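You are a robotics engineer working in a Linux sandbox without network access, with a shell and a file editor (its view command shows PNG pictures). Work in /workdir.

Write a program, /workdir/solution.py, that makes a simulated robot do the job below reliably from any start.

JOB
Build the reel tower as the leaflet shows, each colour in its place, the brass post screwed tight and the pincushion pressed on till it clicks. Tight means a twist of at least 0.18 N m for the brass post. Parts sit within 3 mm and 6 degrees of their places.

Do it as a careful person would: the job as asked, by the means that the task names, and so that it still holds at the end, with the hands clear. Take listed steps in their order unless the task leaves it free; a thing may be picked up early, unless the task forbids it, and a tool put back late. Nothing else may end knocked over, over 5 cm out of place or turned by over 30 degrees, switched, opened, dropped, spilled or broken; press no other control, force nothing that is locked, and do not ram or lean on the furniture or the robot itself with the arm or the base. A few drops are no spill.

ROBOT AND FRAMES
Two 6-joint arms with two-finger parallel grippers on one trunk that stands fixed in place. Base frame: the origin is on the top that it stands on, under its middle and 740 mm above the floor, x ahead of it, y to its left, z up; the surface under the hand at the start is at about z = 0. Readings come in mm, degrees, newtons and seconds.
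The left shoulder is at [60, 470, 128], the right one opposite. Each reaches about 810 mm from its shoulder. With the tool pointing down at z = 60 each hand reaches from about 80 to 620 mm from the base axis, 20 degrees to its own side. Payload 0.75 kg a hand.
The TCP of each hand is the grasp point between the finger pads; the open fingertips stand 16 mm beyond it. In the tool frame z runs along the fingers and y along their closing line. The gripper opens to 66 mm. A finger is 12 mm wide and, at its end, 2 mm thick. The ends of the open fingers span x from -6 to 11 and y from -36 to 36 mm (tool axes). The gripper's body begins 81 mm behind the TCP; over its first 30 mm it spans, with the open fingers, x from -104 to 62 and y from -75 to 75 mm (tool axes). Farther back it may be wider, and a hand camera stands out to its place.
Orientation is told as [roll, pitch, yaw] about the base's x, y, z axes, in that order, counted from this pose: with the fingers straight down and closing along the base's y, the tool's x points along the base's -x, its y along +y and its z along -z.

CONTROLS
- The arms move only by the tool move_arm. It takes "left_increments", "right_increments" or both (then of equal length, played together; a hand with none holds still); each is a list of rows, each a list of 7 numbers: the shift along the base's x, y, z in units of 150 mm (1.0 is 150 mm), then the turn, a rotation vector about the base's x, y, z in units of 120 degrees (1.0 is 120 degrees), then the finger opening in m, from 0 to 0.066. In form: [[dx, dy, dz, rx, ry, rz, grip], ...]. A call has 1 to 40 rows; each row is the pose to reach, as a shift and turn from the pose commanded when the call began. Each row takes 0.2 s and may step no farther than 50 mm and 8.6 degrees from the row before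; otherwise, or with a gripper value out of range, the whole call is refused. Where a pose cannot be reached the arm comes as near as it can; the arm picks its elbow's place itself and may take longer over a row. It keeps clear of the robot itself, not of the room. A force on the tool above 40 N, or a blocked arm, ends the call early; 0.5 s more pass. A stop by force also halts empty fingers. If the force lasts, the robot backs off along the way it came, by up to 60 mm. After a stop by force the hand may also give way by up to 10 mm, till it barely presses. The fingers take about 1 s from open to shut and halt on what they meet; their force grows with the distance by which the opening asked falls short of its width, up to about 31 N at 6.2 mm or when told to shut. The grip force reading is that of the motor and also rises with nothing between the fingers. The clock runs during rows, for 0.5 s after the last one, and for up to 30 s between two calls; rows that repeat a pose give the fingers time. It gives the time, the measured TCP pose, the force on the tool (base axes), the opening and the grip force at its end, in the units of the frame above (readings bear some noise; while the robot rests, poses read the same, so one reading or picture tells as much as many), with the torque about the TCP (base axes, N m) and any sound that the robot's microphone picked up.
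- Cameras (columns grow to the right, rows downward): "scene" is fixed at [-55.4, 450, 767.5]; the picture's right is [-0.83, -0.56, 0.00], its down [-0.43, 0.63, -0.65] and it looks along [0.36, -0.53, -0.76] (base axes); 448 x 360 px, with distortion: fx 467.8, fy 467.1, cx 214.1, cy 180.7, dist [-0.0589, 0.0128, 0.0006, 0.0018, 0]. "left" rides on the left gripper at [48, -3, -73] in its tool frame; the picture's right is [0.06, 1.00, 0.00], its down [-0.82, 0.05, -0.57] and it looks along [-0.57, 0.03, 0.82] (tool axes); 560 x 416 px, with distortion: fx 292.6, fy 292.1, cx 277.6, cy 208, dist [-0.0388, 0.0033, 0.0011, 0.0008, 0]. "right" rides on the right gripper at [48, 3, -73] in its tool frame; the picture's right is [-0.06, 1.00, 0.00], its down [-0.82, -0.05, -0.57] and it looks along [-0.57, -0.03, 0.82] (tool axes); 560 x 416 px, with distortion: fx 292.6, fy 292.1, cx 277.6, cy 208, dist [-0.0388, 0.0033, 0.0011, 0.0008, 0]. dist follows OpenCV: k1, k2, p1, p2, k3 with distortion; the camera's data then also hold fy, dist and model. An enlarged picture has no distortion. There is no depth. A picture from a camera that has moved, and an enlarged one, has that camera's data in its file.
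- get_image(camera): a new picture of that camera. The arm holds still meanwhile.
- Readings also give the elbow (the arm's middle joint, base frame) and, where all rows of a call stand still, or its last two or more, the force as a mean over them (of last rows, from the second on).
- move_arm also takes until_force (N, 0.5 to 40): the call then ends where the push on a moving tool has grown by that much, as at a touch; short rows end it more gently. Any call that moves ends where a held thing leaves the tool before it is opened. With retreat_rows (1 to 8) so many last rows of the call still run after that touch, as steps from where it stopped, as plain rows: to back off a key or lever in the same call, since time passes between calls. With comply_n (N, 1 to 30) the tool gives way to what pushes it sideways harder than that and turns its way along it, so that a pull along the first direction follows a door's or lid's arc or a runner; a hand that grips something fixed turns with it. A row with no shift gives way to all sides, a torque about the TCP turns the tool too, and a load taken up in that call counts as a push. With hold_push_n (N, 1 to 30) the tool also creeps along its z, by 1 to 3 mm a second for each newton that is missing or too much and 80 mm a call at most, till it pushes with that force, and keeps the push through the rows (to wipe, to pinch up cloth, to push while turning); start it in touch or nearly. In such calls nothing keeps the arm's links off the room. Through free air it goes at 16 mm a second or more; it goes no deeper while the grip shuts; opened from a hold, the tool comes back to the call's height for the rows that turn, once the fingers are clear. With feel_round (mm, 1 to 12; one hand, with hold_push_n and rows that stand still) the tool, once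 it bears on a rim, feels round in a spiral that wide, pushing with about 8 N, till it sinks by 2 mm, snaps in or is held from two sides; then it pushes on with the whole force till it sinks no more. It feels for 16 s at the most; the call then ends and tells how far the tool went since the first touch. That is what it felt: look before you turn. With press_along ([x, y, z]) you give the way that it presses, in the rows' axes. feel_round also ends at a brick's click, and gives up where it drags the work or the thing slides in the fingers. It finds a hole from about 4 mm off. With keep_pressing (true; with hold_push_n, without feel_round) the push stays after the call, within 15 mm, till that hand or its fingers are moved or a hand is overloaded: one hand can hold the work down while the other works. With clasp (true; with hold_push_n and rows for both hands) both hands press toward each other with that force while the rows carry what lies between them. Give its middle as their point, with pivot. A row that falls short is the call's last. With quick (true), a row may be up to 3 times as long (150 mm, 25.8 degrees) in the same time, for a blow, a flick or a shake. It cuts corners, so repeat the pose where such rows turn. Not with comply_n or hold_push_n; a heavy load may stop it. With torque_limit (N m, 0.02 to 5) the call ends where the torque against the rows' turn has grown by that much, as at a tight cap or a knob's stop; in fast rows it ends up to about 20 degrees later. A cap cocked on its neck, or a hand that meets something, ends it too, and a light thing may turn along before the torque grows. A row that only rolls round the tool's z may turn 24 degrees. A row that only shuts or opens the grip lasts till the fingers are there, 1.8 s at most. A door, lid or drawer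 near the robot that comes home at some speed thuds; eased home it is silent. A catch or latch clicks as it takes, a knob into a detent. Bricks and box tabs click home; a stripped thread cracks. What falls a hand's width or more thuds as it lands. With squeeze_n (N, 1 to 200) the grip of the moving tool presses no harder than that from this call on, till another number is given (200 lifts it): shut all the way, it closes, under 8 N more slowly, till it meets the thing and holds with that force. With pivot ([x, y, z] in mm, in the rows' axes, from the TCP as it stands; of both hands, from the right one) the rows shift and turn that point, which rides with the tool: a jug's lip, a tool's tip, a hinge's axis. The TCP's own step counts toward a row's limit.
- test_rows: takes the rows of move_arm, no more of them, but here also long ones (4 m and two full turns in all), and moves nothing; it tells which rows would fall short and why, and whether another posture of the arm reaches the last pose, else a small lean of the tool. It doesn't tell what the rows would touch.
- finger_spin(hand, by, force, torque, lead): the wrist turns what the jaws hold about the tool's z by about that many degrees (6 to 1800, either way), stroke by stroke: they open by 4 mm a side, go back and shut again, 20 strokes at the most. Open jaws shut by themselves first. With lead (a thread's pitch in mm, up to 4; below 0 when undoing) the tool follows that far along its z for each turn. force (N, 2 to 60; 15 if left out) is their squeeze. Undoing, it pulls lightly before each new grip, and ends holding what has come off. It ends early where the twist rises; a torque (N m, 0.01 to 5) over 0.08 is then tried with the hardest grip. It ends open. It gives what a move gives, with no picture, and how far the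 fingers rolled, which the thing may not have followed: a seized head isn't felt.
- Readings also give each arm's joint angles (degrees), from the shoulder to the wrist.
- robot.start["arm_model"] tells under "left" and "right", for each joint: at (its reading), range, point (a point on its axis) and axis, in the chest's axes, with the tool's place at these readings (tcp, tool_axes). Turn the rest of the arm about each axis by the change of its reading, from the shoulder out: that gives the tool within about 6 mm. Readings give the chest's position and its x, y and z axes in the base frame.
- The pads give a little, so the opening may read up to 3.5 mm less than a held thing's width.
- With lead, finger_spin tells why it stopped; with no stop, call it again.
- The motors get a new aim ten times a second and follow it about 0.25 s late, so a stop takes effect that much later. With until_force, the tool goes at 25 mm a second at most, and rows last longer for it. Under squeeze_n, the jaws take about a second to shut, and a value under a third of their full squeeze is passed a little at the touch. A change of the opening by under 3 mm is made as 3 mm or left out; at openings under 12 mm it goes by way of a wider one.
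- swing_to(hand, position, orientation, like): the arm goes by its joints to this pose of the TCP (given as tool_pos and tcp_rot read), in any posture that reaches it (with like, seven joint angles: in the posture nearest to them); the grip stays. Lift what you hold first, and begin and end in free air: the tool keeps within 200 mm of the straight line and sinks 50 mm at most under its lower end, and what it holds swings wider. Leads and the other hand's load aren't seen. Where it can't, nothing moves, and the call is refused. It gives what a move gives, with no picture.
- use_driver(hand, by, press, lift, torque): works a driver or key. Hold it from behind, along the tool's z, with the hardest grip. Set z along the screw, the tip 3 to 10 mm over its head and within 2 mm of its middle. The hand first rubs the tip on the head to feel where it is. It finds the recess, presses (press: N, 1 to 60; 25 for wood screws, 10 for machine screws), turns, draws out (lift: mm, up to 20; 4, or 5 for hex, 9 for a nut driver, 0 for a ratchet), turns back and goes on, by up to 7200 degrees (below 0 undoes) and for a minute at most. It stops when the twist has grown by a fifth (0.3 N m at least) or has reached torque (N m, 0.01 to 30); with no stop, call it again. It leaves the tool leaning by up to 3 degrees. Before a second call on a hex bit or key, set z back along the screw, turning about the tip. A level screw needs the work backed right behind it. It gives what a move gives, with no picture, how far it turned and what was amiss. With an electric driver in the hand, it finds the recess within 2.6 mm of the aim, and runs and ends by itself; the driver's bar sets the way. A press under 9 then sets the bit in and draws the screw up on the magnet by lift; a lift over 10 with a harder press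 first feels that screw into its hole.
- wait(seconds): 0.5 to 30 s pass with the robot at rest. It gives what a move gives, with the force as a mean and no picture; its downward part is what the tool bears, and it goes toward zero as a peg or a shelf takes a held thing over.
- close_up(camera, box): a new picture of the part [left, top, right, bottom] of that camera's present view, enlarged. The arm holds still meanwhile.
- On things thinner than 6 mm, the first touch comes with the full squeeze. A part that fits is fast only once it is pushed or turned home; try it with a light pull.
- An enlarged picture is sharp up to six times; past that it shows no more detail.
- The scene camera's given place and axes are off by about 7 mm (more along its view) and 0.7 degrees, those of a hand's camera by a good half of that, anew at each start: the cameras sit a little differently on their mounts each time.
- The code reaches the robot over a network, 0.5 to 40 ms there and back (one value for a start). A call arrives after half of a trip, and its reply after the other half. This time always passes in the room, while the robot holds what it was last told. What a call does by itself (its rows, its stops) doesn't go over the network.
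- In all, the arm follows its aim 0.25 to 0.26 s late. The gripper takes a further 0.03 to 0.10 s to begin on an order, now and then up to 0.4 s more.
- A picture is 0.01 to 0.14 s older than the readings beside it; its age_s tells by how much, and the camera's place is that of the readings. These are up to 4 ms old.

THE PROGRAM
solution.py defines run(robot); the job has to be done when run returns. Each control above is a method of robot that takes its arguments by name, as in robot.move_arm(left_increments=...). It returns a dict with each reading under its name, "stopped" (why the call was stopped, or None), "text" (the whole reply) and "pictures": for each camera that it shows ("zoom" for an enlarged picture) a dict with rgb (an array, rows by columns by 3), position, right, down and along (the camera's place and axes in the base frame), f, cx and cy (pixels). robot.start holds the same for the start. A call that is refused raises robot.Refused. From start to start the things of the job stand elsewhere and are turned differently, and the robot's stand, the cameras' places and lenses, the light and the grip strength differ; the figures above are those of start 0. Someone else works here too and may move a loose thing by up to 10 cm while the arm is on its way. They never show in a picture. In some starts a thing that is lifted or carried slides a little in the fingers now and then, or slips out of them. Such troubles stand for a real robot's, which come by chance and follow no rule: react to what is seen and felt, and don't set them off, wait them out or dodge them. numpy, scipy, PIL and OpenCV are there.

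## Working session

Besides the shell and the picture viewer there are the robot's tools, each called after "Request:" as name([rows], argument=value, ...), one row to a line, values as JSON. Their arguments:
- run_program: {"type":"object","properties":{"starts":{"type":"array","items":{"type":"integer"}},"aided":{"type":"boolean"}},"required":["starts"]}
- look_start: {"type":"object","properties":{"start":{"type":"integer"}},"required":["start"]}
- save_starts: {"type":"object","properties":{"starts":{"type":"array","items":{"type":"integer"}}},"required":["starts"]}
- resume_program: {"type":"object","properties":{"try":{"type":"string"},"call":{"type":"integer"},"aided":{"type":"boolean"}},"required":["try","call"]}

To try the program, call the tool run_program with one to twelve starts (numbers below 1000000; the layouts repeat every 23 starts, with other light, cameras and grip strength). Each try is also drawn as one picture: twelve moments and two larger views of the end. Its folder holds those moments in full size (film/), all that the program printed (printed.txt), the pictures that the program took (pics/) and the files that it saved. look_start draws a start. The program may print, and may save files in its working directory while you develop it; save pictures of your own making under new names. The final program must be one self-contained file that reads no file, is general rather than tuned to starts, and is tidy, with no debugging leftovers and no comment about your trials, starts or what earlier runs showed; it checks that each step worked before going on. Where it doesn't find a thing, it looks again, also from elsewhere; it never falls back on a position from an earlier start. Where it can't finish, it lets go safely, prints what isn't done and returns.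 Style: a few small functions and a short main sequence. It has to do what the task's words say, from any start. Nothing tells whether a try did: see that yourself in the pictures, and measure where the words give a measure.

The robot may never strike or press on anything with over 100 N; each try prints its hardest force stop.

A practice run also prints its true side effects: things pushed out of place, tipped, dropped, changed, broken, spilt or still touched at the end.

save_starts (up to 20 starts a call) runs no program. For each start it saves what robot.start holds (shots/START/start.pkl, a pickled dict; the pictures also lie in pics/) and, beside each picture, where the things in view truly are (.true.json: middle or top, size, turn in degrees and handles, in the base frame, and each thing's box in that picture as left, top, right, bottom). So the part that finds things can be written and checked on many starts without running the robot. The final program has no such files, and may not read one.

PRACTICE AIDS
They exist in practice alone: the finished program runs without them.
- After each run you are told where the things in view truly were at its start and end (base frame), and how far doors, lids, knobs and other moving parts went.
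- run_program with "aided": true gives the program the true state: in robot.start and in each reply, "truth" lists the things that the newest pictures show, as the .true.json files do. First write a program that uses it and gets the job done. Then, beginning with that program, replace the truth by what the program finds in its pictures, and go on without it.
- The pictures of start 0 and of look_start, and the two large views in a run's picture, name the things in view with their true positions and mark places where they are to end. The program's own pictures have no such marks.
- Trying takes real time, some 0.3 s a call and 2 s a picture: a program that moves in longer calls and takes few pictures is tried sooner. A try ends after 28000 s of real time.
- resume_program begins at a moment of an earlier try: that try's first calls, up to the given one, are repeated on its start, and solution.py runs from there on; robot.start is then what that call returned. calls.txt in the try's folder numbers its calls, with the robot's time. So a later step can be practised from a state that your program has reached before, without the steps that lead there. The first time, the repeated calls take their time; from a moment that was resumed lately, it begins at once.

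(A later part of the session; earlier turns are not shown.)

```bash
cd /workdir && cat src/e_bench.py
```

```text
# ------------------------------------------------------------------ planning

# The plane in which the leaflet leans behind the mat
LEAFLET = np.array([(229 + .506 * height, across, height - 33) for height in range(0, 270, 12) for across in range(-300, 301, 12)])
# The trunk and the arms' bases
ROBOT = np.vstack([ring(radius, height, centre, 60) for centre, radius, low, high in
                   [((0, 0), 60, 0, 70), ((0, 0), 28, 70, 500)]
                   + [((60, side), *drum) for side in (-470, 470) for drum in ((104, 0, 90), (70, 100, 170))]
                   for height in range(low, high + 1, 10)])
WALLS = np.array([705., 715.])  # how far ahead and to either side the room is free
TALLEST = 125.
APPROACH, LIFT = 50., 28.  # how far the hand goes straight to a grip, and straight up from it
GAPES = 19., 9.  # how much wider than a part the fingers open to take it, and where there is little room


@dataclasses.dataclass(eq=False)
class Seat:
    """A place for a part: `offset` is its pose on the `base`, into or onto which it goes by `depth`."""
    part: Part
    base: Part
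    offset: np.ndarray
    depth: float = 0
    lead: float = 0  # how much higher still the part has to come in
    snug: float = 0  # the last of the depth, which takes more than a light push
    landmark: Part = None  # what to take bearings from where the base is too small for that
    tries: int = 0

    @property
    def frame(self):
        return self.base.frame @ self.offset

    @property
    def symmetry(self):
        return self.part.kind.symmetry if self.depth else self.part.kind.step

    def turned_like(self, model):
        return turned_like(self.frame, model, self.symmetry)

    def has_part(self, within, lean=0):
        """Whether the part stands on the seat's axis, no more than so far above its place; the tower may lean so much."""
        local = inverse(self.frame) @ self.part.frame
        aside = 4 + np.radians(lean) * max(self.frame[2, 3] - MAT_TOP - FOOT_HEIGHT, 0)
        return length(local[:2, 3]) < aside and angle_between(local[:3, 2], Z) < 6 + lean and -6 < local[2, 3] < within

    @property
    def started(self):
        return self.has_part(self.depth - 3, 9)


@dataclasses.dataclass
class Plan:
    """How an arm takes a part, seen as at `start`, and puts it in a seat, turned as at `goal`."""
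    cost: float = np.inf
    seat: Seat = None
    arm: Arm = None
    start: np.ndarray = None
    grip: np.ndarray = None
    goal: np.ndarray = None


def cheapest(plans):
    return min(plans, key=lambda plan: plan.cost, default=Plan())


class Bench:
    """Both arms and all that is known to stand on the table; plans moves that keep clear of it."""

    def __init__(self, robot):
        self.right, self.left = self.arms = [Arm(robot, side) for side in ("right", "left")]
        self.foot, self.rack = Part("foot", FOOT, "wood", loose=False), Part("peg rack", RACK, "walnut", loose=False)
        self.parts = [self.foot, self.rack, Part("block", BLOCK, "walnut", loose=False)]
        self.surveyed, self.gape = False, GAPES[0]
        self.tried = []  # the tool's poses at the grips since a part was last fitted

    def add(self, name, kind, colour):
        self.parts.append(Part(name, kind, colour))
        return self.parts[-1]

    def floor(self, points):
        """The height of the mat or the table under these points."""
        local = moved(inverse(self.foot.frame), points)[..., :2]
        return MAT_TOP * ((local > MAT[0]) & (local < MAT[1])).all(-1)

    def level(self, place):
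        """The height of whatever a thing at this place would lie on."""
        tops = [(part, part.corners[:, 2].max()) for part in self.known() if part.kind.flat]
        return max([self.floor(place)] + [top for part, top in tops if part.distance(np.array([*place[:2], top - 2])) < -1])

    def known(self, *left_out):
        return [part for part in self.parts if part.frame is not None and part not in left_out]

    def shapes(self, *left_out):
        return [(part.kind.shape, part.frame) for part in self.known(*left_out)]

    def obstacles(self, *left_out):
        leaflet = moved(self.foot.frame, LEAFLET) if self.foot.frame is not None else np.full((1, 3), 9999.)
        return np.vstack([leaflet, ROBOT] + [moved(part.frame, part.kind.shape.skin) for part in self.known(*left_out)])

    def clearance(self, arm, joints, points, opening, loaded=False):
        """How near the hand, its load and the forearm come to these points; how near the hand comes to the floor."""
        tool, hand = arm.tool_at(joints), hand_shape(round(opening))
        elbow, wrist = arm.chain(joints)[2][2:4]
        high = points[points[:, 2] > min(elbow[2], wrist[2]) - 80] - elbow
        forearm = length(high - (high @ (wrist - elbow) / FOREARM ** 2).clip(0, 1)[:, None] * (wrist - elbow), axis=1) - 42
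        gaps, lows = [forearm.min(initial=40)], []
        for shape, frame in [(hand, tool)] + ([(arm.held.kind.shape, tool @ arm.in_hand)] if loaded else []):
            corners = moved(frame, shape.corners)
            near = points[((points > corners.min(0) - 30) & (points < corners.max(0) + 30)).all(1)]
            gaps += [shape.distance(moved(inverse(frame), near)).min(initial=40), (WALLS - abs(corners[:, :2])).min()]
            lows.append((corners[:, 2] - (self.floor(corners) if self.surveyed else TALLEST)).min())
        return min(gaps), min(lows)

    @staticmethod
    def awkwardness(joints):
        """A cost for postures near the joints' limits, a straight wrist or a stretched elbow."""
        room = np.minimum(joints - JOINT_LOW, JOINT_HIGH - joints)
        return abs(joints[3]) / 30 + abs(joints[5]) / 120 + (np.clip(1 - room / [10, 10, 25, 25, 20, 25], 0, 1) ** 2).sum() * 12

    def pose_cost(self, arm, tools, points, opening):
        """A cost for going through these poses of the tool; infinite where one is out of reach or bumps."""
        path = [arm.joints_for(tool) for tool in tools]
        if any(joints is None for joints in path) or abs(path[-1] - path[0]).max() > 50:
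            return np.inf
        gap, low = np.min([self.clearance(arm, joints, points, opening) for joints in path], 0)
        if gap < 1.5 or low < -1:
            return np.inf
        return max(map(self.awkwardness, path)) + 40 * np.clip(1 - gap / 14, 0, 1) ** 2 + 2 * max(5 - low, 0)

    def take_cost(self, arm, tool, points, width):
        if abs(tool[2, 1]) > .55 or tool[2, 2] > -.4 or arm.joints_for(shifted(tool, (LIFT + 8) * Z)) is None:
            return np.inf
        line = [shifted(tool, -back * tool[:3, 2]) for back in (0, APPROACH / 2, APPROACH)]
        repeats = sum(length((tool - other) * [60, 60, 60, 1]) < 30 for other in self.tried)
        return self.pose_cost(arm, line, points, min(width + self.gape, WIDE_OPEN)) + 25 * abs(tool[2, 1]) + 6 * repeats ** 2

    def put_cost(self, arm, tool, points, width):
        if tool[2, 2] > -.38:
            return np.inf
        return self.pose_cost(arm, [shifted(tool, height * Z) for height in (0, 25, 60)], points, width + 12)

    def plan(self, seat, grips=None):
        """The cheapest way for either arm to take a part and put it in this seat."""
        part, kind = seat.part, seat.part.kind
        points, best, steps = self.obstacles(part), Plan(), np.arange(0, 360, kind.step)
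        turns = steps - steps[:, None]
        underneath = (part.distance(points) < 22) & (points[:, 2] < part.corners[:, 2].min() + 3)
        starts = [part.frame] + [part.frame @ kind.flip] * kind.reversible
        sunk = pose(np.clip((self.floor(part.corners) - part.corners[:, 2]).max(), 0, 5) * Z)  # by an error of sight
        for grip, arm, start in itertools.product(grips or [*kind.grips, *kind.lying_grips * part.lying], self.arms, starts):
            cost, width = angle_between(grip[:3, 2], -Z) / 8 + 4 * (grip[2, 0] > .1), kind.width(grip)
            angles = steps + bearing(start[2]) * part.lying  # so that one of them closes on the level
            if cost < best.cost:
                tools = [sunk @ spun(start, angle) @ grip for angle in angles]
                cost = cost + np.array([[self.take_cost(arm, tool, points[~underneath], width)] for tool in tools])
            if cost.min() < best.cost:
                cost = cost + [self.put_cost(arm, spun(seat.frame, angle) @ grip, points, width) for angle in angles]
                cost[turns % seat.symmetry > 0] = np.inf
            while cost.min() < best.cost:
                take, put = np.unravel_index(cost.argmin(), cost.shape)
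                if not arm.admits(tools[take]):
                    cost[take] = np.inf
                elif not arm.admits(spun(seat.frame, angles[put]) @ grip):
                    cost[:, put] = np.inf
                else:
                    best = Plan(cost.min(), seat, arm, start, spun(np.eye(4), angles[take]) @ grip, spun(seat.frame, turns[take, put]))
        return best

    def plan_with_load(self, arm, seat, margin=25):
        """A plan for the load as it sits: turned as it is, unless another turn is easier by a margin."""
        goal, points = seat.turned_like(arm.load), self.obstacles(arm.held)
        return cheapest(Plan(self.put_cost(arm, spun(goal, angle) @ inverse(arm.in_hand), points, arm.width) + margin * (angle > 0),
                             seat, arm, goal=spun(goal, angle)) for angle in range(0, 360, seat.symmetry))

    def viewpoint(self, arm, point, distance, swing=0, tilt=-15, subject=None):
        """A cost, and a tool pose near this swing and tilt from which the free half of the picture shows a point."""
        from_point, options = pose(-moved(arm.mount(), distance * turn(17 * X) @ Z)), []
        for azimuth, lean in itertools.product(range(-180, 180, 30), range(-30, 61, 15)):
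            tool = tilted(point, bearing(point - arm.shoulder) + azimuth, lean) @ from_point
            joints = arm.joints_for(tool)
            if joints is not None:
                options.append((abs(azimuth - swing) / 30 + abs(lean - tilt) / 8 + self.awkwardness(joints) / 2, tool, joints))
        points = self.obstacles(arm.held)
        for cost, tool, joints in sorted(options, key=lambda option: option[0]):
            eye = moved(tool, arm.mount()[:3, 3])
            hidden = any(part.kind.shape.hides(moved(inverse(part.frame), eye), moved(inverse(part.frame), [point + 3 * Z]))[0]
                         for part in self.known(subject, arm.held))
            if not hidden and min(self.clearance(arm, joints, points, WIDE_OPEN)) > 22:
                return cost, tool
        return np.inf, None

    def face(self, point, distance, arms=None, **wishes):
        """Points a camera at a point; gives the arm that found that easiest, or None if none can."""
        options = [(*self.viewpoint(arm, point, distance, **wishes), arm) for arm in arms or self.arms]
        _, tool, arm = min(options, key=lambda option: option[0] + 2 * option[2].parked)
        if tool is not None:
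            arm.opening = WIDE_OPEN
            self.travel(arm, tool)
            return arm

    def park(self, *arms):
        for arm in arms:
            if not arm.parked:
                arm.drift = np.eye(4)
                self.lift_over(arm, arm.tool_at(PARKED))

    @staticmethod
    def joints_above(arm, tool, height):
        """Joint readings with the tool raised to a height, and drawn in or out as far as the reach asks."""
        outward = heading(bearing(tool[:3, 3] - arm.shoulder))
        for shift in sorted(range(-200, 100, 15), key=abs):
            joints = arm.joints_for(shifted(tool, max(height - tool[2, 3], 0) * Z + shift * outward))
            if joints is not None:
                return joints

    def travel(self, arm, tool):
        """Takes one hand to a pose in free air, with the other out of its way."""
        self.park(*(other for other in self.arms if other is not arm))
        if length(tool[:3, 3] - arm.tool[:3, 3]) > 100:
            arm.drift = np.eye(4)
        self.lift_over(arm, tool)

    def lift_over(self, arm, tool):
        """Takes the hand over everything in between to a pose."""
        start, end, points = arm.joints, arm.joints_for(tool), self.obstacles(arm.held)
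        if end is None:
            raise Trouble(f"the {arm.side} hand cannot reach there")

        def gap(joints):
            return self.clearance(arm, joints, points, max(arm.width, arm.opening), arm.held is not None)

        needed, lowest = np.minimum(np.minimum(gap(start), gap(end)) - 3, [18, 130])
        far = length(tool[:2, 3] - arm.tool[:2, 3]) > 110
        routes = []
        for height in range(0, 420, 30):
            up, over = (self.joints_above(arm, ends, height) for ends in (arm.tool, tool))
            if up is None or over is None or 0 < height < min(arm.tool[2, 3], tool[2, 3]):
                continue
            legs = [arm.joint_path(*leg) for leg in ((start, up), (up, over), (over, end))]
            legs[1] = legs[1] or [over]
            gaps = [np.reshape([gap(joints) for joints in leg], (-1, 2)) for leg in legs]
            slack = min(np.vstack(gaps)[:, 0].min() - needed, np.vstack(gaps)[:, 1].min() - lowest,
                        gaps[1][len(gaps[1]) // 4:len(gaps[1]) * 3 // 4 + 1, 1].min() - 70 * far)
            routes.append((slack, sum(legs, [])))
            if slack >= 0:
                break
        if not routes:
            raise Trouble(f"the {arm.side} hand finds no way there")
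        arm.follow(max(routes, key=lambda route: route[0])[1])
```

```bash
cd /workdir && cat src/f_looking.py; sed -n 225,328p src/b_shapes.py
```

```text
# ------------------------------------------------------------------ looking

TABLE = np.array([[10, -580], [520, 340]])
SURE, PLAUSIBLE, GONE = .45, .26, .12  # merits


def foot_in(bench, view):
    """The pose at which a picture shows the foot, turned as its diamond tells, or None."""
    guesses = best_guesses(bench.foot, [Search(view, [])], lambda places: places[:, 0] > 0, lambda place: MAT_TOP, 5)
    for frame in [part.frame for part in bench.known()] + [frame for _, frame, _ in guesses]:
        frame = fit(FOOT.shape, frame, [view], [8, 8, 10, 4, 4, 4], (25, 10, 4))
        pixels = view.project(moved(frame, -70 * heading(np.arange(5) * 72.)))
        redness = tint_of(view.colours(pixels), view.grey)[:, 0]
        frame = fit(FOOT.shape, spun(frame, 72 * redness.argmin()), [view], [3, 3, 5, 2, 2, 2], (5, 2.5, 1.2))
        support = borne_out(FOOT.shape, frame, [view]).mean()
        note("foot", view, frame, support, redness)  # dev
        if support > .8 and view.shows(pixels).all() and redness.min() < np.median(redness) - .3:
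            return frame


def add_sighting(bench, arm):
    """Looks at the foot, and fits its place and the errors of both arms to all sightings of it."""
    view = arm.look(moved(bench.foot.frame, ring(100, 0)) if arm.sightings else None)
    view.grey = arm.grey = grey_of([view]) if arm.grey is None else arm.grey
    seen = foot_in(bench, view)
    if seen is None:
        return
    arm.sightings.append((arm.joints, inverse(view.frame) @ seen))
    rough = seen if bench.foot.frame is None else bench.foot.frame

    def foot_at(values):
        return pose([values[30], values[31], MAT_TOP + FOOT_HEIGHT], turn(values[32] * Z))

    def misfits(values):
        return np.r_[bench.right.misfits(values[:15], foot_at(values)), bench.left.misfits(values[15:30], foot_at(values))]

    start = np.r_[bench.right.errors, bench.left.errors, rough[:2, 3], bearing(rough[:3, 0])]
    values = least_squares(misfits, start, loss="soft_l1" if len(arm.sightings) > 3 else "linear", max_nfev=10).x
    bench.right.errors, bench.left.errors, bench.foot.frame = values[:15], values[15:30], foot_at(values)
    note("calibrated", arm.side, values[30:], arm.errors, abs(misfits(values)).max())  # dev


def calibrate(bench):
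    """Finds the tower's foot and has both hands look at it from several sides."""
    for place in [(300, -60), (300, -240), (300, 120), (170, -100), (430, -100)]:
        if bench.foot.frame is None and bench.face(np.array([*place, 40.]), 340, [bench.right]):
            add_sighting(bench, bench.right)
    wishes = [(300, 0, 15), (270, -60, 15), (250, -90, -15), (250, 0, -30), (250, 90, -15), (270, 60, 15), (330, 0, 30)]
    for arm in bench.arms:
        for distance, swing, tilt in wishes if bench.known() else []:
            if bench.face(bench.foot.frame[:3, 3], distance, [arm], swing=swing, tilt=tilt):
                add_sighting(bench, arm)
        if len(arm.sightings) < 2:
            raise Trouble(f"the {arm.side} hand cannot make out the tower's foot")


def table_region(bench, margin, centres=None):
    """A test for points: on the table in front of the leaflet and, with centres, within arm's length of one."""
    def region(points):
        inside = ((points[:, :2] >= TABLE[0] - margin) & (points[:, :2] <= TABLE[1] + margin)).all(1)
        inside &= moved(inverse(bench.foot.frame), points)[:, 0] < LEAFLET[0, 0] - 4
        return inside if centres is None else inside & (length(points[:, None, :2] - centres[:, :2], axis=2).min(1) < 110 + margin)
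    return region


def sweep(bench, region, tilt):
    """Pictures that between them show all of a region of the table, and what may stand there."""
    places, views = box_corners(range(-60, 600, 48), range(-660, 660, 48), [0]), []
    bases = np.array([[0, 0], *(arm.shoulder[:2] for arm in bench.arms)])
    places = places[region(places) & (length(places[:, None, :2] - bases, axis=2) > [80, 125, 125]).all(1)]
    while len(places):
        near = length(places[:, None] - places, axis=2) < 140
        hand = min(bench.arms, key=lambda arm: arm.parked).tool[:3, 3]
        target = places[np.argmax(near.sum(1) - length(places - hand, axis=1) / 25)]
        arm, done = bench.face(target + 50 * Z, 290, tilt=tilt), length(places - target, axis=1) < 30
        if arm:
            views.append(view := arm.look())
            around = (places[:, None] + np.r_[ring(25, 0, count=4), [55 * Z]]).reshape(-1, 3)
            shown = view.shows(view.project(around)) & ~view.hidden(around) & (unit(view.eye - around)[:, 2] > .7)
            done |= shown.reshape(len(places), -1).all(1)
        places = places[~done]
    return views


def visible_points(view, part, frame, others):
    """The points on a part's faces that a picture shows, and their share of those turned toward it."""
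    points = facing_points(view, part.kind.shape, frame)
    shown = view.shows(view.project(points)) & ~view.hidden(points, others)
    return points[shown], shown.mean()


def clearest(part, frame, views, others):
    """Weights and pictures of the few that show a part at this pose best."""
    middle = moved(frame, part.kind.middle)
    shares = [(visible_points(view, part, frame, others)[1], view) for view in views if view.shows(view.project(middle))]
    return sorted(((share ** 2 * view.scale(middle), view) for share, view in shares if share > .5), key=lambda pair: -pair[0])[:4]


def merit(bench, part, frame, views):
    """How well the lines and the colour in these pictures bear out a part near this pose, and the pose that fits them."""
    others, shape = bench.shapes(part), part.kind.shape
    ranked, pivot = clearest(part, frame, views, others), pose(moved(frame, part.kind.middle))
    if not ranked:
        return 0, frame
    frame = fit(shape, frame, [view for _, view in ranked], freedom(frame, pivot, [4, 4, 4, 4, 4, 4]), (9, 4), others)
    supports, tints = [], []
    for _, view in ranked:
        near = fit(shape, frame, [view], freedom(frame, pivot, [2, 2, 1, 1, 1, 1]), (3, 1.2), others)
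        supports.append(borne_out(shape, near, [view], others).mean())
        colour, points = telltale(part, near, visible_points(view, part, near, others)[0])
        tints += list(tint_of(view.colours(view.project(np.r_[points, [pivot[:3, 3]]])), view.grey))
    support = np.average([.5, *supports], weights=[.3] + [min(weight, 2) for weight, _ in ranked])
    return support ** 2 * likeness(np.median(tints, 0), colour) ** .3, frame


def clashes(bench, part, frame):
    """Whether a part at this pose would be inside another, or under what it should lie on."""
    points, middle = moved(frame, part.kind.shape.skin[::3]), moved(frame, part.kind.middle)
    return middle[2] < bench.level(middle) - 1 or any((other.distance(points) < -2).mean() > .08 for other in bench.known(part))


def candidates(bench, parts, views, region, count):
    """Merits and poses at which these pictures may show each of the parts."""
    searches = [Search(view, bench.known()) for view in views]
    for part in parts:
        tried, kind = [], part.kind
        for hole in RACK_HOLES if kind is PEG and bench.rack.frame is not None else []:
            yield *merit(bench, part, bench.rack.frame @ pose(hole), views), part
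        for _, guess, view in best_guesses(part, searches, region, bench.level, count):
            middle = moved(guess, kind.middle)
            guess = fit(kind.shape, guess, [view], freedom(guess, pose(middle), [4, 4, 3, 4, 4, 6]), (6, 2.5, 1), bench.shapes(part))
            support = borne_out(kind.shape, guess, [view], bench.shapes(part)).mean()
            sight, lowest = view.eye - middle, moved(guess, kind.shape.corners)[:, 2].min()
            for floor in {bench.level(point) for point in middle + ring(14, 0, count=4) if support > .5}:
                frame = shifted(guess, sight * (floor - lowest) / sight[2])
                marks = moved(frame, [0 * Z, 2 * kind.middle, 20 * X * kind.flat])
                if all(abs(marks - other).max() > 4 for other in tried):
                    tried.append(marks)
                    yield *merit(bench, part, frame, views), part


def variants(bench, part):
    """The poses of a part that a far look may have confused; the pincushion leans only where it is off an edge."""
    kind = part.kind
    if kind is CUSHION and part.upright:
        inner, outer = (np.array([bench.level(point) for point in part.middle + ring(radius, 0)]) for radius in (5, 22))
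        axis = unit(np.cross((outer - outer.max()) @ ring(1, 0), Z))
        return [pose(part.middle, turn(lean * axis)) @ pose(-kind.middle) for lean in [0] + [12, 22] * bool(inner.min() < outer.max())]
    if kind is PEG:
        return [part.frame @ pose(slide * Z) for slide in (0, -7, 7)]
    ends = [part.frame] + [part.frame @ kind.flip] * (part.lying and not kind.reversible)
    return [part.frame] if kind.flat else [spun(end, roll) for end in ends for roll in range(0, kind.symmetry, 15)]


def inspect(bench, part):
    """Measures a part's pose from near by, or forgets it if it is not there; gives the wide pictures taken.

    A part that hardly stands out from its background is looked at again from the other side.
    """
    views = []
    for swing in 0, 150:
        arm = bench.face(part.middle, 270, swing=swing, tilt=10, subject=part)
        if arm is None:
            return views
        views.append(arm.look())
        close = arm.look(part.middle + ring(part.kind.radius + 22, 0))
        worth, frame = max((merit(bench, part, variant, [close]) for variant in variants(bench, part)), key=lambda result: result[0])
        note("inspect", part, [views[-1], close], frame, worth)  # dev
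        if worth > PLAUSIBLE:
            part.frame = frame
            return views
        if worth < GONE:
            break
    part.forget()
    return views


def likeliest_first(found, parts):
    """Candidates in order of merit, headed by those that between them give the parts the best places, one each."""
    found = sorted(found, key=lambda one: -one[0])
    middles = np.reshape([moved(frame, part.kind.middle)[:2] for _, frame, part in found], (-1, 2))
    cells = [(parts.index(part), (length(middles - middle, axis=1) < 22).argmax()) for middle, (*_, part) in zip(middles, found)]
    table = np.zeros((len(parts), len(found)))
    for cell, (worth, *_) in zip(cells, found):
        table[cell] = max(table[cell], worth - GONE)
    chosen = set(zip(*linear_sum_assignment(table, maximize=True)))
    return [one for one, cell in sorted(zip(found, cells), key=lambda pair: pair[1] not in chosen)]


def find(bench, parts, views, region):
    """Gives a pose to those of the parts that the pictures show."""
    for count in (9, 30):
        missing, doubted = [part for part in parts if part.frame is None], []
        found = list(candidates(bench, missing, views, region, count)) if missing else []
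        for worth, frame, part in likeliest_first(found, missing):
            if part.frame is None and worth > GONE and doubted.count(part) < 3 and not clashes(bench, part, frame):
                part.frame, last = frame, part.last
                note("found", part, worth)  # dev
                if worth < SURE:
                    doubted.append(part)
                    views = views + inspect(bench, part)
                    part.last = last


def look_alikes(bench, parts):
    """The loose parts that may have been taken for one of these."""
    return [other for other in bench.known() if other.loose and any(
        other.kind is not part.kind and likeness(np.array(TINTS[other.colour]), part.colour) > .3 for part in parts)]


def search_for(bench, parts):
    """Looks for parts whose pose is not known: round where they were last, then everywhere, from two slants."""
    missing = parts
    for nearby, margin, tilt in (True, 10, 0), (False, 0, 0), (False, 60, 20):
        missing = [part for part in missing if part.frame is None]
        for other in [] if nearby else look_alikes(bench, missing):
            other.forget()
            missing.append(other)
        centres = np.array([part.last for part in missing if part.last is not None]) if nearby else None
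        if missing and (centres is None or len(centres)):
            bench.surveyed = False
            find(bench, missing, sweep(bench, table_region(bench, margin, centres), tilt), table_region(bench, margin + 50, centres))
    bench.surveyed = True
    for part in parts:
        part.last = None


def survey(bench):
    """Finds everything on the table. The pegs are taken to stand in their rack till a closer look tells otherwise."""
    views, region = sweep(bench, table_region(bench, 0), -15), table_region(bench, 60)
    find(bench, [part for part in bench.parts if not part.loose], views, region)
    if bench.rack.frame is not None:
        bench.rack.frame = pose([*bench.rack.middle[:2], MAT_TOP], turn(bearing(bench.rack.frame[:3, 0]) * Z))
        holes = sorted(moved(bench.rack.frame, RACK_HOLES), key=lambda hole: length(hole - bench.foot.middle))
        for peg, hole in zip([part for part in bench.parts if part.kind is PEG], holes):
            peg.frame = pose(hole)
    find(bench, bench.parts, views, region)
    search_for(bench, bench.parts)


def locate(bench, part):
    """Makes sure of where a part is, and that none of the loose ones around it has been moved."""
    for _ in range(3):
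        search_for(bench, [other for other in bench.parts if other is part or other.last is not None])
        if part.frame is None:
            break
        views = inspect(bench, part)
        for other in bench.known(part):
            if other.loose and other.kind is not PEG and any(weight > .55 for weight, _ in clearest(other, other.frame, views, bench.shapes(other))):
                if merit(bench, other, other.frame, views)[0] < GONE:
                    note("gone", other.name)  # dev
                    other.forget()
        if all(other.frame is not None or other.last is None for other in bench.parts):
            return
    if part.frame is None:
        raise Trouble(f"the {part.name} is not to be found")
                  ((30, 64), (-12, 12), (-98, -72)), ((-38, 38), (-38, 38), (-240, -125))]:
        shape.solid(box_corners(*spans), 0)
    return shape


def tilted(place, azimuth=0, tilt=0):
    """A tool pose that points down and leans toward an azimuth; at a positive tilt the camera is underneath."""
    return pose(place, turn(azimuth * Z) @ turn(-tilt * Y) @ TOOL_DOWN)


@dataclasses.dataclass(eq=False)
class Kind:
    """What parts of one make have in common."""
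    shape: Shape
    grips: list = ()          # tool poses in the part's frame
    lying_grips: list = ()    # more of them, for a part on its side
    step: int = 15            # a grip may go round the part's axis by multiples of this
    symmetry: int = 15        # the part is the same after a turn of this much
    reversible: bool = False  # both ends are alike
    flat: bool = False        # it does not fall on its side, and things may lie on it
    weight: float = .1        # N

    def middle(self):
        return (self.shape.corners[:, 2].min() + self.shape.corners[:, 2].max()) / 2 * Z

    def width(self, grip):
        """How wide the part is between the pads."""
        points = moved(inverse(grip), self.shape.skin)
        return 2 * abs(points[(abs(points[:, 0] - 4.5) < 8) & (abs(points[:, 2] - 8) < 9), 1]).max(initial=0)

    def flip(self):
        """Turns the part end for end."""
        return pose(2 * self.middle, turn(180 * X))

    def radius(self):
        return length(self.shape.corners - self.middle, axis=1).max()


def grips_at(place, azimuth=0, pad=(3, 0, 9), tilts=(0, 12, 24, 34, 44, 54, -24, -36, -46, -56)):
    """Tool poses that put this point of the pads at a place."""
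    return [tilted(place, azimuth, tilt) @ inverse(pose(pad)) for tilt in tilts]


def cross_grips(heights, depth, tilts=(90, 72, 108, -90, -72, -108)):
    """Grips across a part at these heights, in which the fingertips reach only so far past its axis."""
    grips = [grip for height in heights for grip in grips_at(height * Z, tilts=tilts)]
    ways = [np.sign(grip[0, 2]) * X for grip in grips]
    return [shifted(grip, way * (depth - (moved(grip, [(-1.5, 0, 16), (10.5, 0, 16)]) @ way).max())) for grip, way in zip(grips, ways)]


def from_both_faces(height, grips):
    """These grips and their images in a level through the part, for turning it over."""
    return grips + [pose(2 * height * Z, turn(180 * X)) @ grip for grip in grips]


FOOT = Kind(foot_shape(), symmetry=72, flat=True)
MAT_EDGES, TIER_RIMS = mat_shape(), rims_shape()
RACK = Kind(slab_shape(42, 86.5, 12.5, 4.6, RACK_HOLES), symmetry=180, flat=True)
BLOCK = Kind(slab_shape(20.5, 20.5, 14, 10.5, [0 * X]), symmetry=90, flat=True)
PEG = Kind(peg_shape(), grips_at(44 * Z), cross_grips([44], 4.5, (54, 64, -56, -66)) + cross_grips([14, 31], 4.5),
           reversible=True, weight=0)
REEL = Kind(reel_shape(), grips_at(27 * Z), cross_grips([12, 22], 8) + [pose(22 * Z, axes(-X, Z)) @ pose([-4.5, 0, -14])],
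            reversible=True)
COLUMN = Kind(column_shape(), grips_at(83 * Z), cross_grips([17, 35, 55, 83], 8), symmetry=120, weight=.3)
TIER = Kind(tier_shape(), from_both_faces(7, [grip for way in (180, 0) for grip in grips_at((31, 0, 7.5), way, (4, 0, 11.5))]),
            step=120, symmetry=120, flat=True)
POST = Kind(post_shape(), grips_at(42 * Z), cross_grips([40, 10], 7), weight=1.6)
CUSHION = Kind(cushion_shape(), from_both_faces(7, grips_at(8 * Z, 0, (3, 0, 11))))


@dataclasses.dataclass(eq=False)
class Part:
    name: str
    kind: Kind
    colour: str
    frame: np.ndarray = None  # None while it is not known
    last: np.ndarray = None   # where it was before that
    loose: bool = True

    def forget(self):
        if self.frame is not None:
            self.last, self.frame = self.middle, None

    @property
    def middle(self):
        return moved(self.frame, self.kind.middle)

    @property
    def lying(self):
        return bool(abs(self.frame[2, 2]) < .7)

    @property
    def upright(self):
        return bool(self.frame[2, 2] >= .7)

    @property
    def corners(self):
        return moved(self.frame, self.kind.shape.corners)

    def distance(self, points):
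        return self.kind.shape.distance(moved(inverse(self.frame), points))
```

```bash
cd /workdir && cat final.sh build.sh; cat src/c_search.py | sed -n 30,164p
```

```text
#!/bin/bash
# the final single file: the modules without their development lines
cat src/[a-y]_*.py | grep -v '# dev$' > solution.py
python3 -m py_compile solution.py
#!/bin/bash
# usage: build.sh extra.py...   (development build)
cat src/[a-y]_*.py dev/rec.py "$@" > solution.py
python3 -m py_compile solution.py

def facing_points(view, shape, frame):
    """Points on those faces of a shape that are turned toward the camera."""
    eye = moved(inverse(frame), view.eye)
    every = len(shape.skin) // 250 + 1
    skin, normals = shape.skin[::every], shape.normals[::every]
    facing = (unit(eye - skin) * normals).sum(1) > .4
    return moved(frame, skin[facing & (shape.distance(skin + .5 * normals) > 0)])


def telltale(part, frame, points):
    """The colour by which a part at this pose is known, and those of these points on it that have it."""
    base = (moved(inverse(frame), points)[:, 2] < CUSHION_BASE) & (part.kind is CUSHION)
    return ("wood", points[base]) if part.kind is CUSHION and frame[2, 2] < -.7 else (part.colour, points[~base])


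@functools.cache
def resting_poses(kind, uneven, fallen):
    """The poses in which such a part can rest at z = 0, with its middle over the origin; it may lean at a step."""
    step = np.degrees(6 / kind.radius)
    turns = [turn(angle * Z) for angle in (np.arange(0, kind.symmetry, step) if kind.flat else [0])]
    if kind is CUSHION:
        tilts, turns = [20] * uneven + [90] * fallen, turns + [turn(180 * X)] * fallen
    else:
        tilts = [] if kind.flat else [90] + [73, 107] * bool(uneven and kind.radius < 40)
    turns += [turn(angle * Z) @ turn(tilt * Y) for angle in np.arange(0, 180 if kind.reversible else 360, step) for tilt in tilts]
    return [pose(-(rotation @ kind.middle) * [1, 1, 0] - (kind.shape.corners @ rotation[2]).min() * Z, rotation)
            for rotation in turns]


class Search:
    """Looks through one picture for parts, by the edges and colours that the known parts do not explain."""

    BINS, BORDER = 8, 64

    def __init__(self, view, known):
        self.view, smooth = view, cv2.GaussianBlur(view.rgb, (0, 0), .9)
        self.tints, self.likenesses = tint_of(smooth, view.grey).astype(np.float16), {}
        across, down = (cv2.Sobel(smooth, -1, *way, scale=1 / 8) / (smooth + 25) for way in ((1, 0), (0, 1)))
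        squares = (across ** 2).sum(2), (down ** 2).sum(2)
        angle = .5 * np.arctan2(2 * (across * down).sum(2), squares[0] - squares[1])
        self.open, explained = np.ones(angle.shape, np.uint8), np.zeros((self.BINS, *angle.shape), np.uint8)
        for shape, frame in view.occluders:
            self.cover(shape, frame)
        strength = sum(squares) / (sum(squares) + .03 ** 2) * cv2.erode(self.open, np.ones((5, 5)))
        for part in known:
            self.mark(explained, part.kind.shape, part.frame)
            if part.kind is FOOT:
                self.mark(explained, MAT_EDGES, part.frame)
            elif not part.kind.flat:
                self.cover(part.kind.shape, part.frame)
        # For each direction of an edge: how well each pixel bears one out
        edges = np.array([strength * np.cos(angle - np.float32(k * np.pi / self.BINS)) ** 6
                          * (1 - .7 * cv2.dilate(explained[k], np.ones((7, 7)))) for k in range(self.BINS)], np.float32)
        spread = np.array([cv2.dilate(one, np.ones((3, 3))) for one in edges])
        self.answers = self.in_hundredths(spread - .4 * np.roll(spread, self.BINS // 2, 0))
        self.edginess = cv2.resize(edges.max(0) ** 3, None, fx=.25, fy=.25, interpolation=cv2.INTER_AREA)

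    def in_hundredths(self, maps):
        return np.pad((100 * maps).round().astype(np.int8), [(0, 0)] * (maps.ndim - 2) + 2 * [(self.BORDER, self.BORDER)])

    def cover(self, shape, frame):
        for corners in shape.pieces:
            points = moved(frame, corners)
            if ((points - self.view.eye) @ self.view.frame[:3, 2]).max() > 5:
                cv2.fillConvexPoly(self.open, cv2.convexHull(self.view.project(points).round().astype(np.int32)), 0)

    def lines(self, shape, frame, most):
        """Pixels on the visible lines of a shape, and the directions of the edges there."""
        eye = moved(inverse(frame), self.view.eye)
        points, tangents = (rows[::len(rows) // most + 1] for rows in shape.lines_from(eye))
        seen = ~shape.hides(eye, points)
        pixels = self.view.project(moved(frame, points[seen]))
        along = self.view.project(moved(frame, points[seen] + tangents[seen])) - pixels
        return pixels, (np.arctan2(along[:, 0], -along[:, 1]) * self.BINS / np.pi).round().astype(int) % self.BINS

    def mark(self, explained, shape, frame):
        pixels, bins = self.lines(shape, frame, 9999)
        shown = self.view.shows(pixels)
        columns, rows = pixels[shown].round().astype(int).T
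        explained[(bins[shown] + [[-1], [0], [1]]) % self.BINS, rows, columns] = 1

    def colours(self, colour):
        if colour not in self.likenesses:
            self.likenesses = {colour: self.in_hundredths(likeness(self.tints, colour) * self.open)}
        return self.likenesses[colour]

    def seeds(self, part, region):
        """Promise and pixel of the spots that have the part's colour and some edges, and are seen from above."""
        size = part.kind.radius * self.view.scale(self.view.hit(self.view.middle * [1, .5], 20)) / 4
        colours = self.colours(part.colour)[self.BORDER:-self.BORDER, self.BORDER:-self.BORDER] / 100
        colours = cv2.resize(colours, None, fx=.25, fy=.25, interpolation=cv2.INTER_AREA)
        heat = cv2.GaussianBlur(colours, (0, 0), size / 4) * cv2.GaussianBlur(self.edginess * cv2.dilate(colours, None), (0, 0), size / 2.5)
        pixels = np.indices(heat.shape)[::-1].reshape(2, -1).T * 4 + 1.5
        places = self.view.hit(pixels, 20)
        heat = heat.ravel() * np.interp(unit(self.view.eye - places)[:, 2], [.45, .7], [0, 1])
        heat *= region(places) | region(self.view.hit(pixels, MAT_TOP + part.kind.middle[2]))
        while heat.max() > .002:
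            seed = pixels[heat.argmax()]
            yield heat.max(), seed
            heat[length(pixels - seed, axis=1) < 3.4 * size] = 0

    def slide(self, part, frame):
        """Slides a part's picture about; gives the best score and the pose that goes with it."""
        view, shape = self.view, part.kind.shape
        (pixels, bins), middle = self.lines(shape, frame, 260), moved(frame, part.kind.middle)
        reach = int(min((.6 * part.kind.radius + 3) * view.scale(middle), self.BORDER - 2))
        steps = np.arange(-reach, reach + 1, 2)

        def means(maps, spots):
            spots = spots.round().astype(int).clip(reach - self.BORDER, view.size + self.BORDER - reach - 1) + self.BORDER
            return sum((image[row - reach:row + reach + 1:2, column - reach:column + reach + 1:2]
                        for image, (column, row) in zip(maps, spots)), np.int16(0)) / (100 * max(len(spots), 1))

        colour, inside = telltale(part, frame, facing_points(view, shape, frame))
        scores = means([self.answers[k] for k in bins], pixels) * (.25 + means(itertools.repeat(self.colours(colour)), view.project(inside)))
        shift = steps[list(np.unravel_index(scores.argmax(), scores.shape))[::-1]]
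        return scores.max(), shifted(frame, view.hit(view.project(middle) + shift, middle[2]) - middle)

    def guesses(self, part, seed, level):
        """Scores and rough poses of a part about a pixel; `level` gives the height that it would rest on."""
        ray = [self.view.hit(seed, height) for height in range(150, -1, -5)]
        place = next(point for point in ray if point[2] < level(point) + 10 + part.kind.middle[2] / 2)
        floor, around = level(place), {level(point) for point in place + ring(part.kind.radius, 0, count=6)}
        frames = [shifted(rest, [*self.view.hit(seed, floor + moved(rest, part.kind.middle)[2])[:2], floor])
                  for rest in resting_poses(part.kind, len(around) > 1, part.last is not None)]
        return sorted((self.slide(part, frame) for frame in frames), key=lambda guess: -guess[0])[:2]


def best_guesses(part, searches, region, level, count):
    """Score, rough pose and picture of the best guesses at a part, from so many of the likeliest spots."""
    seeds = [(*seed, search) for search in searches for seed in itertools.islice(search.seeds(part, region), count)]
    guesses = [(*guess, search.view) for _, seed, search in sorted(seeds, key=lambda seed: -seed[0])[:count]
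               for guess in search.guesses(part, seed, level)]
    return sorted(guesses, key=lambda guess: -guess[0])[:count // 3 + 3]
```

```bash
cd /workdir && cat dev/t35.py; cat dev/r2.py; ls runs | tail -15; cat dev/sub.py
```

```text
"""search for the fallen cushion in the last hand picture of run 037"""
import sys;sys.path.insert(0,'/workdir/dev')
from off import *
ims=[]
for d in sorted(glob.glob('/workdir/runs/037_*')):
    run=d.split('/')[-1];L=loadlog(run);B,steps=bench_at(run,9999);part=steps[-1][0].part
    arm,v=view_at(B,L,L[-1]['n']);part.last=v.hit(v.middle*[1,.5],20);part.frame=None
    R=sorted(candidates(B,[part],[v],table_region(B,60),9),key=lambda r:-r[0])
    print(run,[(round(float(w),2),moved(f,CUSHION.middle).round().tolist(),f[2,2].round(2).tolist()) for w,f,_ in R[:4]])
    ims.append(draw(v,[(CUSHION.shape,R[0][1])] if R else []))
sheet(ims,3,.85)
def body(robot):
    B=Bench(robot);steps=leaflet_steps(B);calibrate(B);survey(B);part=steps[-1][0].part;rng=np.random.default_rng(int(B.right.joints[0]*1000)%999)
    for k in range(3):
        locate(B,part);spares=spare_seats(B,part)
        plan=cheapest(B.plan(s) for s in spares[k:k+3]);arm=plan.arm;grasp(B,plan);arm.rise(LIFT)
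        tool=shifted(plan.goal@plan.grip,rng.uniform(90,160)*Z)@pose(rotation=turn(rng.choice([-1,1])*rng.uniform(15,35)*Y))
        if arm.joints_for(tool) is None: tool=shifted(plan.goal@plan.grip,120*Z)
        B.travel(arm,tool);part.frame=arm.load;out('drop from',part.middle.round(),part.frame[:3,2]);arm.grip(66);arm.held=None;arm.call('wait',seconds=2);part.forget()
        part.loose=True;seat=spares[-1] if k%2 else spares[-2];seat.tries=4
        try: build(B,[[seat]]);print('upright again');part.loose=True
        except Trouble as t: print('FAILED',t);break
035_start134
035_start135
036_start134
037_start1
037_start12
037_start2
037_start5
037_start7
037_start9
038_start1
038_start12
038_start16
038_start2
038_start7
038_start9
def sub(f,a,b,n=1):
    f='/workdir/'+f;s=open(f).read();assert a in s,(f,a);open(f,'w').write(s.replace(a,b) if n==0 else s.replace(a,b,n))
def between(f,a,b,new):
    f='/workdir/'+f;s=open(f).read();i=s.index(a);j=s.index(b,i) if b else len(s);open(f,'w').write(s[:i]+new+s[j:])
```

```bash
cd /workdir && d=$(ls -d runs/038_*7* | head -3); echo $d; for x in $d; do echo == $x; tail -25 $x/dev.txt | cut -c1-200; cat $x/printed.txt | tail -12 | cut -c1-200; done; cat dev/pics.py
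```

```text
runs/038_start7
== runs/038_start7
   v18,v19 inspect orange reel 0.54 [-0.2 -0.1 -0.4 -1.7 -0.3  0. ]
   found green reel 0.39 [ 197. -291.   30.] [ 0.02 -0.03  1.  ]
   v20,v21 inspect green reel 0.56 [-0.1 -0.1  0.9 -1.7 -1.3 -0. ]
   found blue reel 0.39 [ 177. -225.   27.] [-0.02 -0.03  1.  ]
   v22,v23 inspect blue reel 0.52 [ 0.1 -1.   3.7 -1.6  1.1 -0. ]
   found red reel 0.38 [ 331. -263.   31.] [ 0.02 -0.03  1.  ]
   v24,v25 inspect red reel 0.58 [ 0.8  0.3  0.5 -1.5 -1.4 -0. ]
   found purple reel 0.37 [ 439. -414.   32.] [ 0.01 -0.06  1.  ]
   v26,v27 inspect purple reel 0.66 [ 0.4 -0.4 -0.4 -3.1 -0.9 -0. ]
   found pink reel 0.32 [ 162. -147.   22.] [-0.02 -0.01  1.  ]
   v28,v29 inspect pink reel 0.33 [ 0.2  1.6 -1.5  0.7  0.7  0. ]
   v30,v31 inspect pincushion 0.58 [ 0.3  0.3  1.9 -2.2 -2.7  0. ]
   v32 pincushion 0.00 [ 0.5 -0.5  0.2 -0.  -0.  -0. ]
Traceback (most recent call last):
  File "solution.py", line 2114, in run
    try: body(robot)
         ~~~~^^^^^^^
  File "solution.py", line 2122, in body
    plan=cheapest(B.plan(s) for s in spares[k:k+3]);arm=plan.arm;grasp(B,plan);arm.rise(LIFT)
                                                                 ~~~~~^^^^^^^^
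  File "solution.py", line 1657, in grasp
    raise Trouble(f"the {part.name} is not where it was")
<run_path>.Trouble: the pincushion is not where it was

END cpu 47
  File "<frozen runpy>", line 88, in _run_code
  File "solution.py", line 2114, in run
    try: body(robot)
         ~~~~^^^^^^^
  File "solution.py", line 2122, in body
    plan=cheapest(B.plan(s) for s in spares[k:k+3]);arm=plan.arm;grasp(B,plan);arm.rise(LIFT)
                                                                 ~~~~~^^^^^^^^
  File "solution.py", line 1657, in grasp
    raise Trouble(f"the {part.name} is not where it was")
<run_path>.Trouble: the pincushion is not where it was
import sys,glob,re,cv2,numpy as np
# usage: pics.py rundir call_a call_b cols scale -> pics/m1.png
d='/workdir/runs/'+sys.argv[1];a,b,cols=map(int,sys.argv[2:5]);s=float(sys.argv[5])
files=sorted(f for f in glob.glob(d+'/pics/*.png') if not f.split('/')[-1].startswith('000'))
files.sort(key=lambda f:int(f.split('/')[-1].split('_')[0]))
calls=[int(l.split()[0]) for l in open(d+'/calls.txt') if 'close_up' in l or 'get_image' in l]
ims=[]
for c,f in zip(calls,files):
    if a<=c<=b:
        im=cv2.resize(cv2.imread(f),(int(560*s),int(416*s)),interpolation=cv2.INTER_AREA);cv2.putText(im,f'{c} {f.split("/")[-1][:-4]}',(3,16),0,.55,(0,255,255),2);ims.append(im)
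while len(ims)%cols: ims.append(ims[0]*0)
cv2.imwrite('/workdir/pics/m1.png',np.vstack([np.hstack(ims[k:k+cols]) for k in range(0,len(ims),cols)]));print(len(calls),len(files),len(ims))
```

```bash
cd /workdir && cat > dev/t36.py <<'E'
import cv2,numpy as np
d='/workdir/runs/038_start7/'
ims=[cv2.resize(cv2.imread(d+f'v{k:03d}.jpg'),(560,416)) for k in (30,31,32)]
cv2.imwrite('/workdir/pics/m1.png',np.hstack(ims))
E
python3 dev/t36.py; cat dev/off.py | head -60; cat dev/t14.py
```

```text
"""offline helpers on top of src"""
import sys,glob,os; sys.path.insert(0,'/workdir/dev')
exec(''.join(open(f).read() for f in sorted(glob.glob('/workdir/src/[a-y]_*.py'))))
from util import *
def fake(log,d):
    class R:
        start=dict(log[0]['res'])
        test_rows=staticmethod(lambda **k:{'text':''});Refused=KeyError
    R.start['pictures']={c:dict(p,rgb=np.array(Image.open(f'{d}/pics/000_{c}.png').convert('RGB'))) for c,p in R.start['pictures'].items()}
    return R
def viewof(arm,l):
    arm.take_readings(l['state'],np.array(l['state'][arm.side+'_joint angles'])[[0,1,3,4,5,6]])
    return arm.view_of(picof(l))
def draw(view,items,s=1):
    im=cv2.resize(view.rgb.clip(0,255).astype('u1'),None,fx=s,fy=s,interpolation=cv2.INTER_CUBIC)
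    for shape,frame in items:
        sc=EdgeScan(view,shape,frame,1)
        ok=(sc.strength*(abs(sc.place)*sc.step<max(.25*sc.scale,.8))).max(1)>.25 if len(sc.pixels) else []
        for p,k in zip(sc.pixels,ok): cv2.circle(im,tuple(((p*s+(s-1)/2)*16).round().astype(int).tolist()),18,(0,255,0) if k else (255,0,255),-1,cv2.LINE_AA,4)
    return im
def plane(view,O,U,V,ur,vr,s,grid=5):
    a,b=np.meshgrid(np.arange(*ur,1/s),np.arange(*vr,1/s)[::-1])
    im=view.colours(view.project(O+a[...,None]*U+b[...,None]*V)).clip(0,255).astype('u1');H,W=a.shape
    for u in range(int(np.ceil(ur[0]/grid))*grid,int(ur[1]),grid):
        for v in range(int(np.ceil(vr[0]/grid))*grid,int(vr[1]),grid):
            c=(int(round((u-ur[0])*s)),int(round(H-1-(v-vr[0])*s)))
            cv2.circle(im,c,2 if u%10==0 and v%10==0 else 1,(255,0,0) if u==0 or v==0 else (0,255,255),-1)
            if u==0 and v%10==0: cv2.putText(im,str(v),(0,c[1]+4),0,.45,(0,255,0))
    return im
def note(*a): pass
def survey_of(d):
    P,F,E=pickle.load(open(d+'/survey.pkl','rb'))
    return [View(p,fr,[(fingers(66,1.5),t)],g) for p,fr,t,g in P],F
def bench_at(run,n):
    import gzip
    d=rundir(run);cks=sorted(int(f.split('ck')[-1][:-4]) for f in glob.glob(d+'/ck*.pkl'));k=max([c for c in cks if c<=n] or cks[:1])
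    parts,arms,tries=pickle.load(gzip.open(f'{d}/ck{k}.pkl','rb'))
    global Arm
    A=Arm;Arm=lambda *a:A.__new__(A);B=Bench(None);Arm=A;steps=leaflet_steps(B);B.surveyed=True
    if run[:3]<'023': parts=parts[:7]+parts[17:]+parts[7:17]
    for p,x in zip(B.parts,parts): p.frame,p.last,p.loose=x[:3]
    for a,dd in zip(B.arms,arms): a.__dict__.update(dd);a.held=None if a.held is None else B.parts[a.held];a.robot=type('R',(),{'test_rows':staticmethod(lambda **k:{'text':''}),'Refused':KeyError})
    return B,steps
def view_at(B,log,n):
    l=[l for l in log if l['n']==n][0];arm=getattr(B,l['args']['camera']);arm.drift=np.eye(4)
    return arm,viewof(arm,l)
def fits(run): return {f[0]:f for f in pickle.load(open(rundir(run)+'/fits.pkl','rb'))}
_LOGS={}
def fviews(run,f):
    if run not in _LOGS: _LOGS[run]={l['n']:l for l in loadlog(run)}
    return [View(picof(_LOGS[run][n]),fr,[(fingers(w,1.5),t)]) for n,fr,t,w in f[2]]
def crop(view,pts,items,size=(420,560),gain=1.):
    px=view.project(pts);c=(px.min(0)+px.max(0))/2;s=min(np.array(size)/(np.ptp(px,axis=0)+1e-3));
    M=np.array([[s,0,size[0]/2-s*c[0]],[0,s,size[1]/2-s*c[1]]])
    im=cv2.warpAffine((255*(view.rgb/255).clip(0,1)**gain).astype('u1'),M,size,flags=cv2.INTER_CUBIC)
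    for shape,frame in items:
        sc=EdgeScan(view,shape,frame,1)
        ok=(sc.strength*(abs(sc.place)*sc.step<max(.25*sc.scale,.8))).max(1)>.25 if len(sc.pixels) else []
        for p,k in zip(sc.pixels,ok): cv2.circle(im,tuple(((M@[*p,1])*16).round().astype(int).tolist()),18,(0,255,0) if k else (255,0,255),-1,cv2.LINE_AA,4)
    return im
# survey offline: greedy against joint assignment
exec(open('/workdir/dev/off.py').read())
for run in sys.argv[1:]:
    B,steps=bench_at(run,0);L=loadlog(run);ref={p.name:(None if p.frame is None else p.middle) for p in B.parts}
    txt=open(rundir(run)+'/dev.txt').read()
    # sweep pictures: wide pictures after the last calibration close-up, before the next close-up
    pics=[l for l in L if l['name'] in('get_image','close_up')]
    nf=len([1 for l in txt.split('   found')[0].split('\n') if ' foot ' in l])
    k=max(i for i,l in enumerate(pics[:16]) if l['name']=='close_up')+1;sw=[]
    while pics[k]['name']=='get_image' and pics[k+1]['name']=='get_image': sw.append(pics[k]);k+=1
    views=[view_at(B,L,l['n'])[1] for l in sw]
    miss=[p for p in B.parts if p.loose and p.kind is not PEG]
    for p in miss: p.frame=None
    found=list(candidates(B,miss,views,table_region(B,60),9))
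    res=[]
    for order in (sorted(found,key=lambda o:-o[0]),likeliest_first(found,miss)):
        for p in miss: p.frame=None
        got={}
        for w,f,p in order:
            if p.frame is None and w>GONE and not clashes(B,p,f): p.frame=f;got[p.name]=(round(w,2),p.middle.round())
        res.append(got)
    print(run,len(views),'min',min(w for w,_ in res[1].values()))
    for p in miss:
        a,b=[r.get(p.name) for r in res]
        if a is None or b is None or ref[p.name] is None or length(a[1]-b[1])>5 or length(b[1]-ref[p.name])>12: print('   ',p.name,a,b,ref[p.name])
    if len(sys.argv)==2:
        for w,f,p in sorted(found,key=lambda o:-o[0]):
            if p.name in('brass post','yellow reel') and w>.1: print(p.name,round(w,2),moved(f,p.kind.middle).round(),f[:3,2])
    _LOGS.clear()
```

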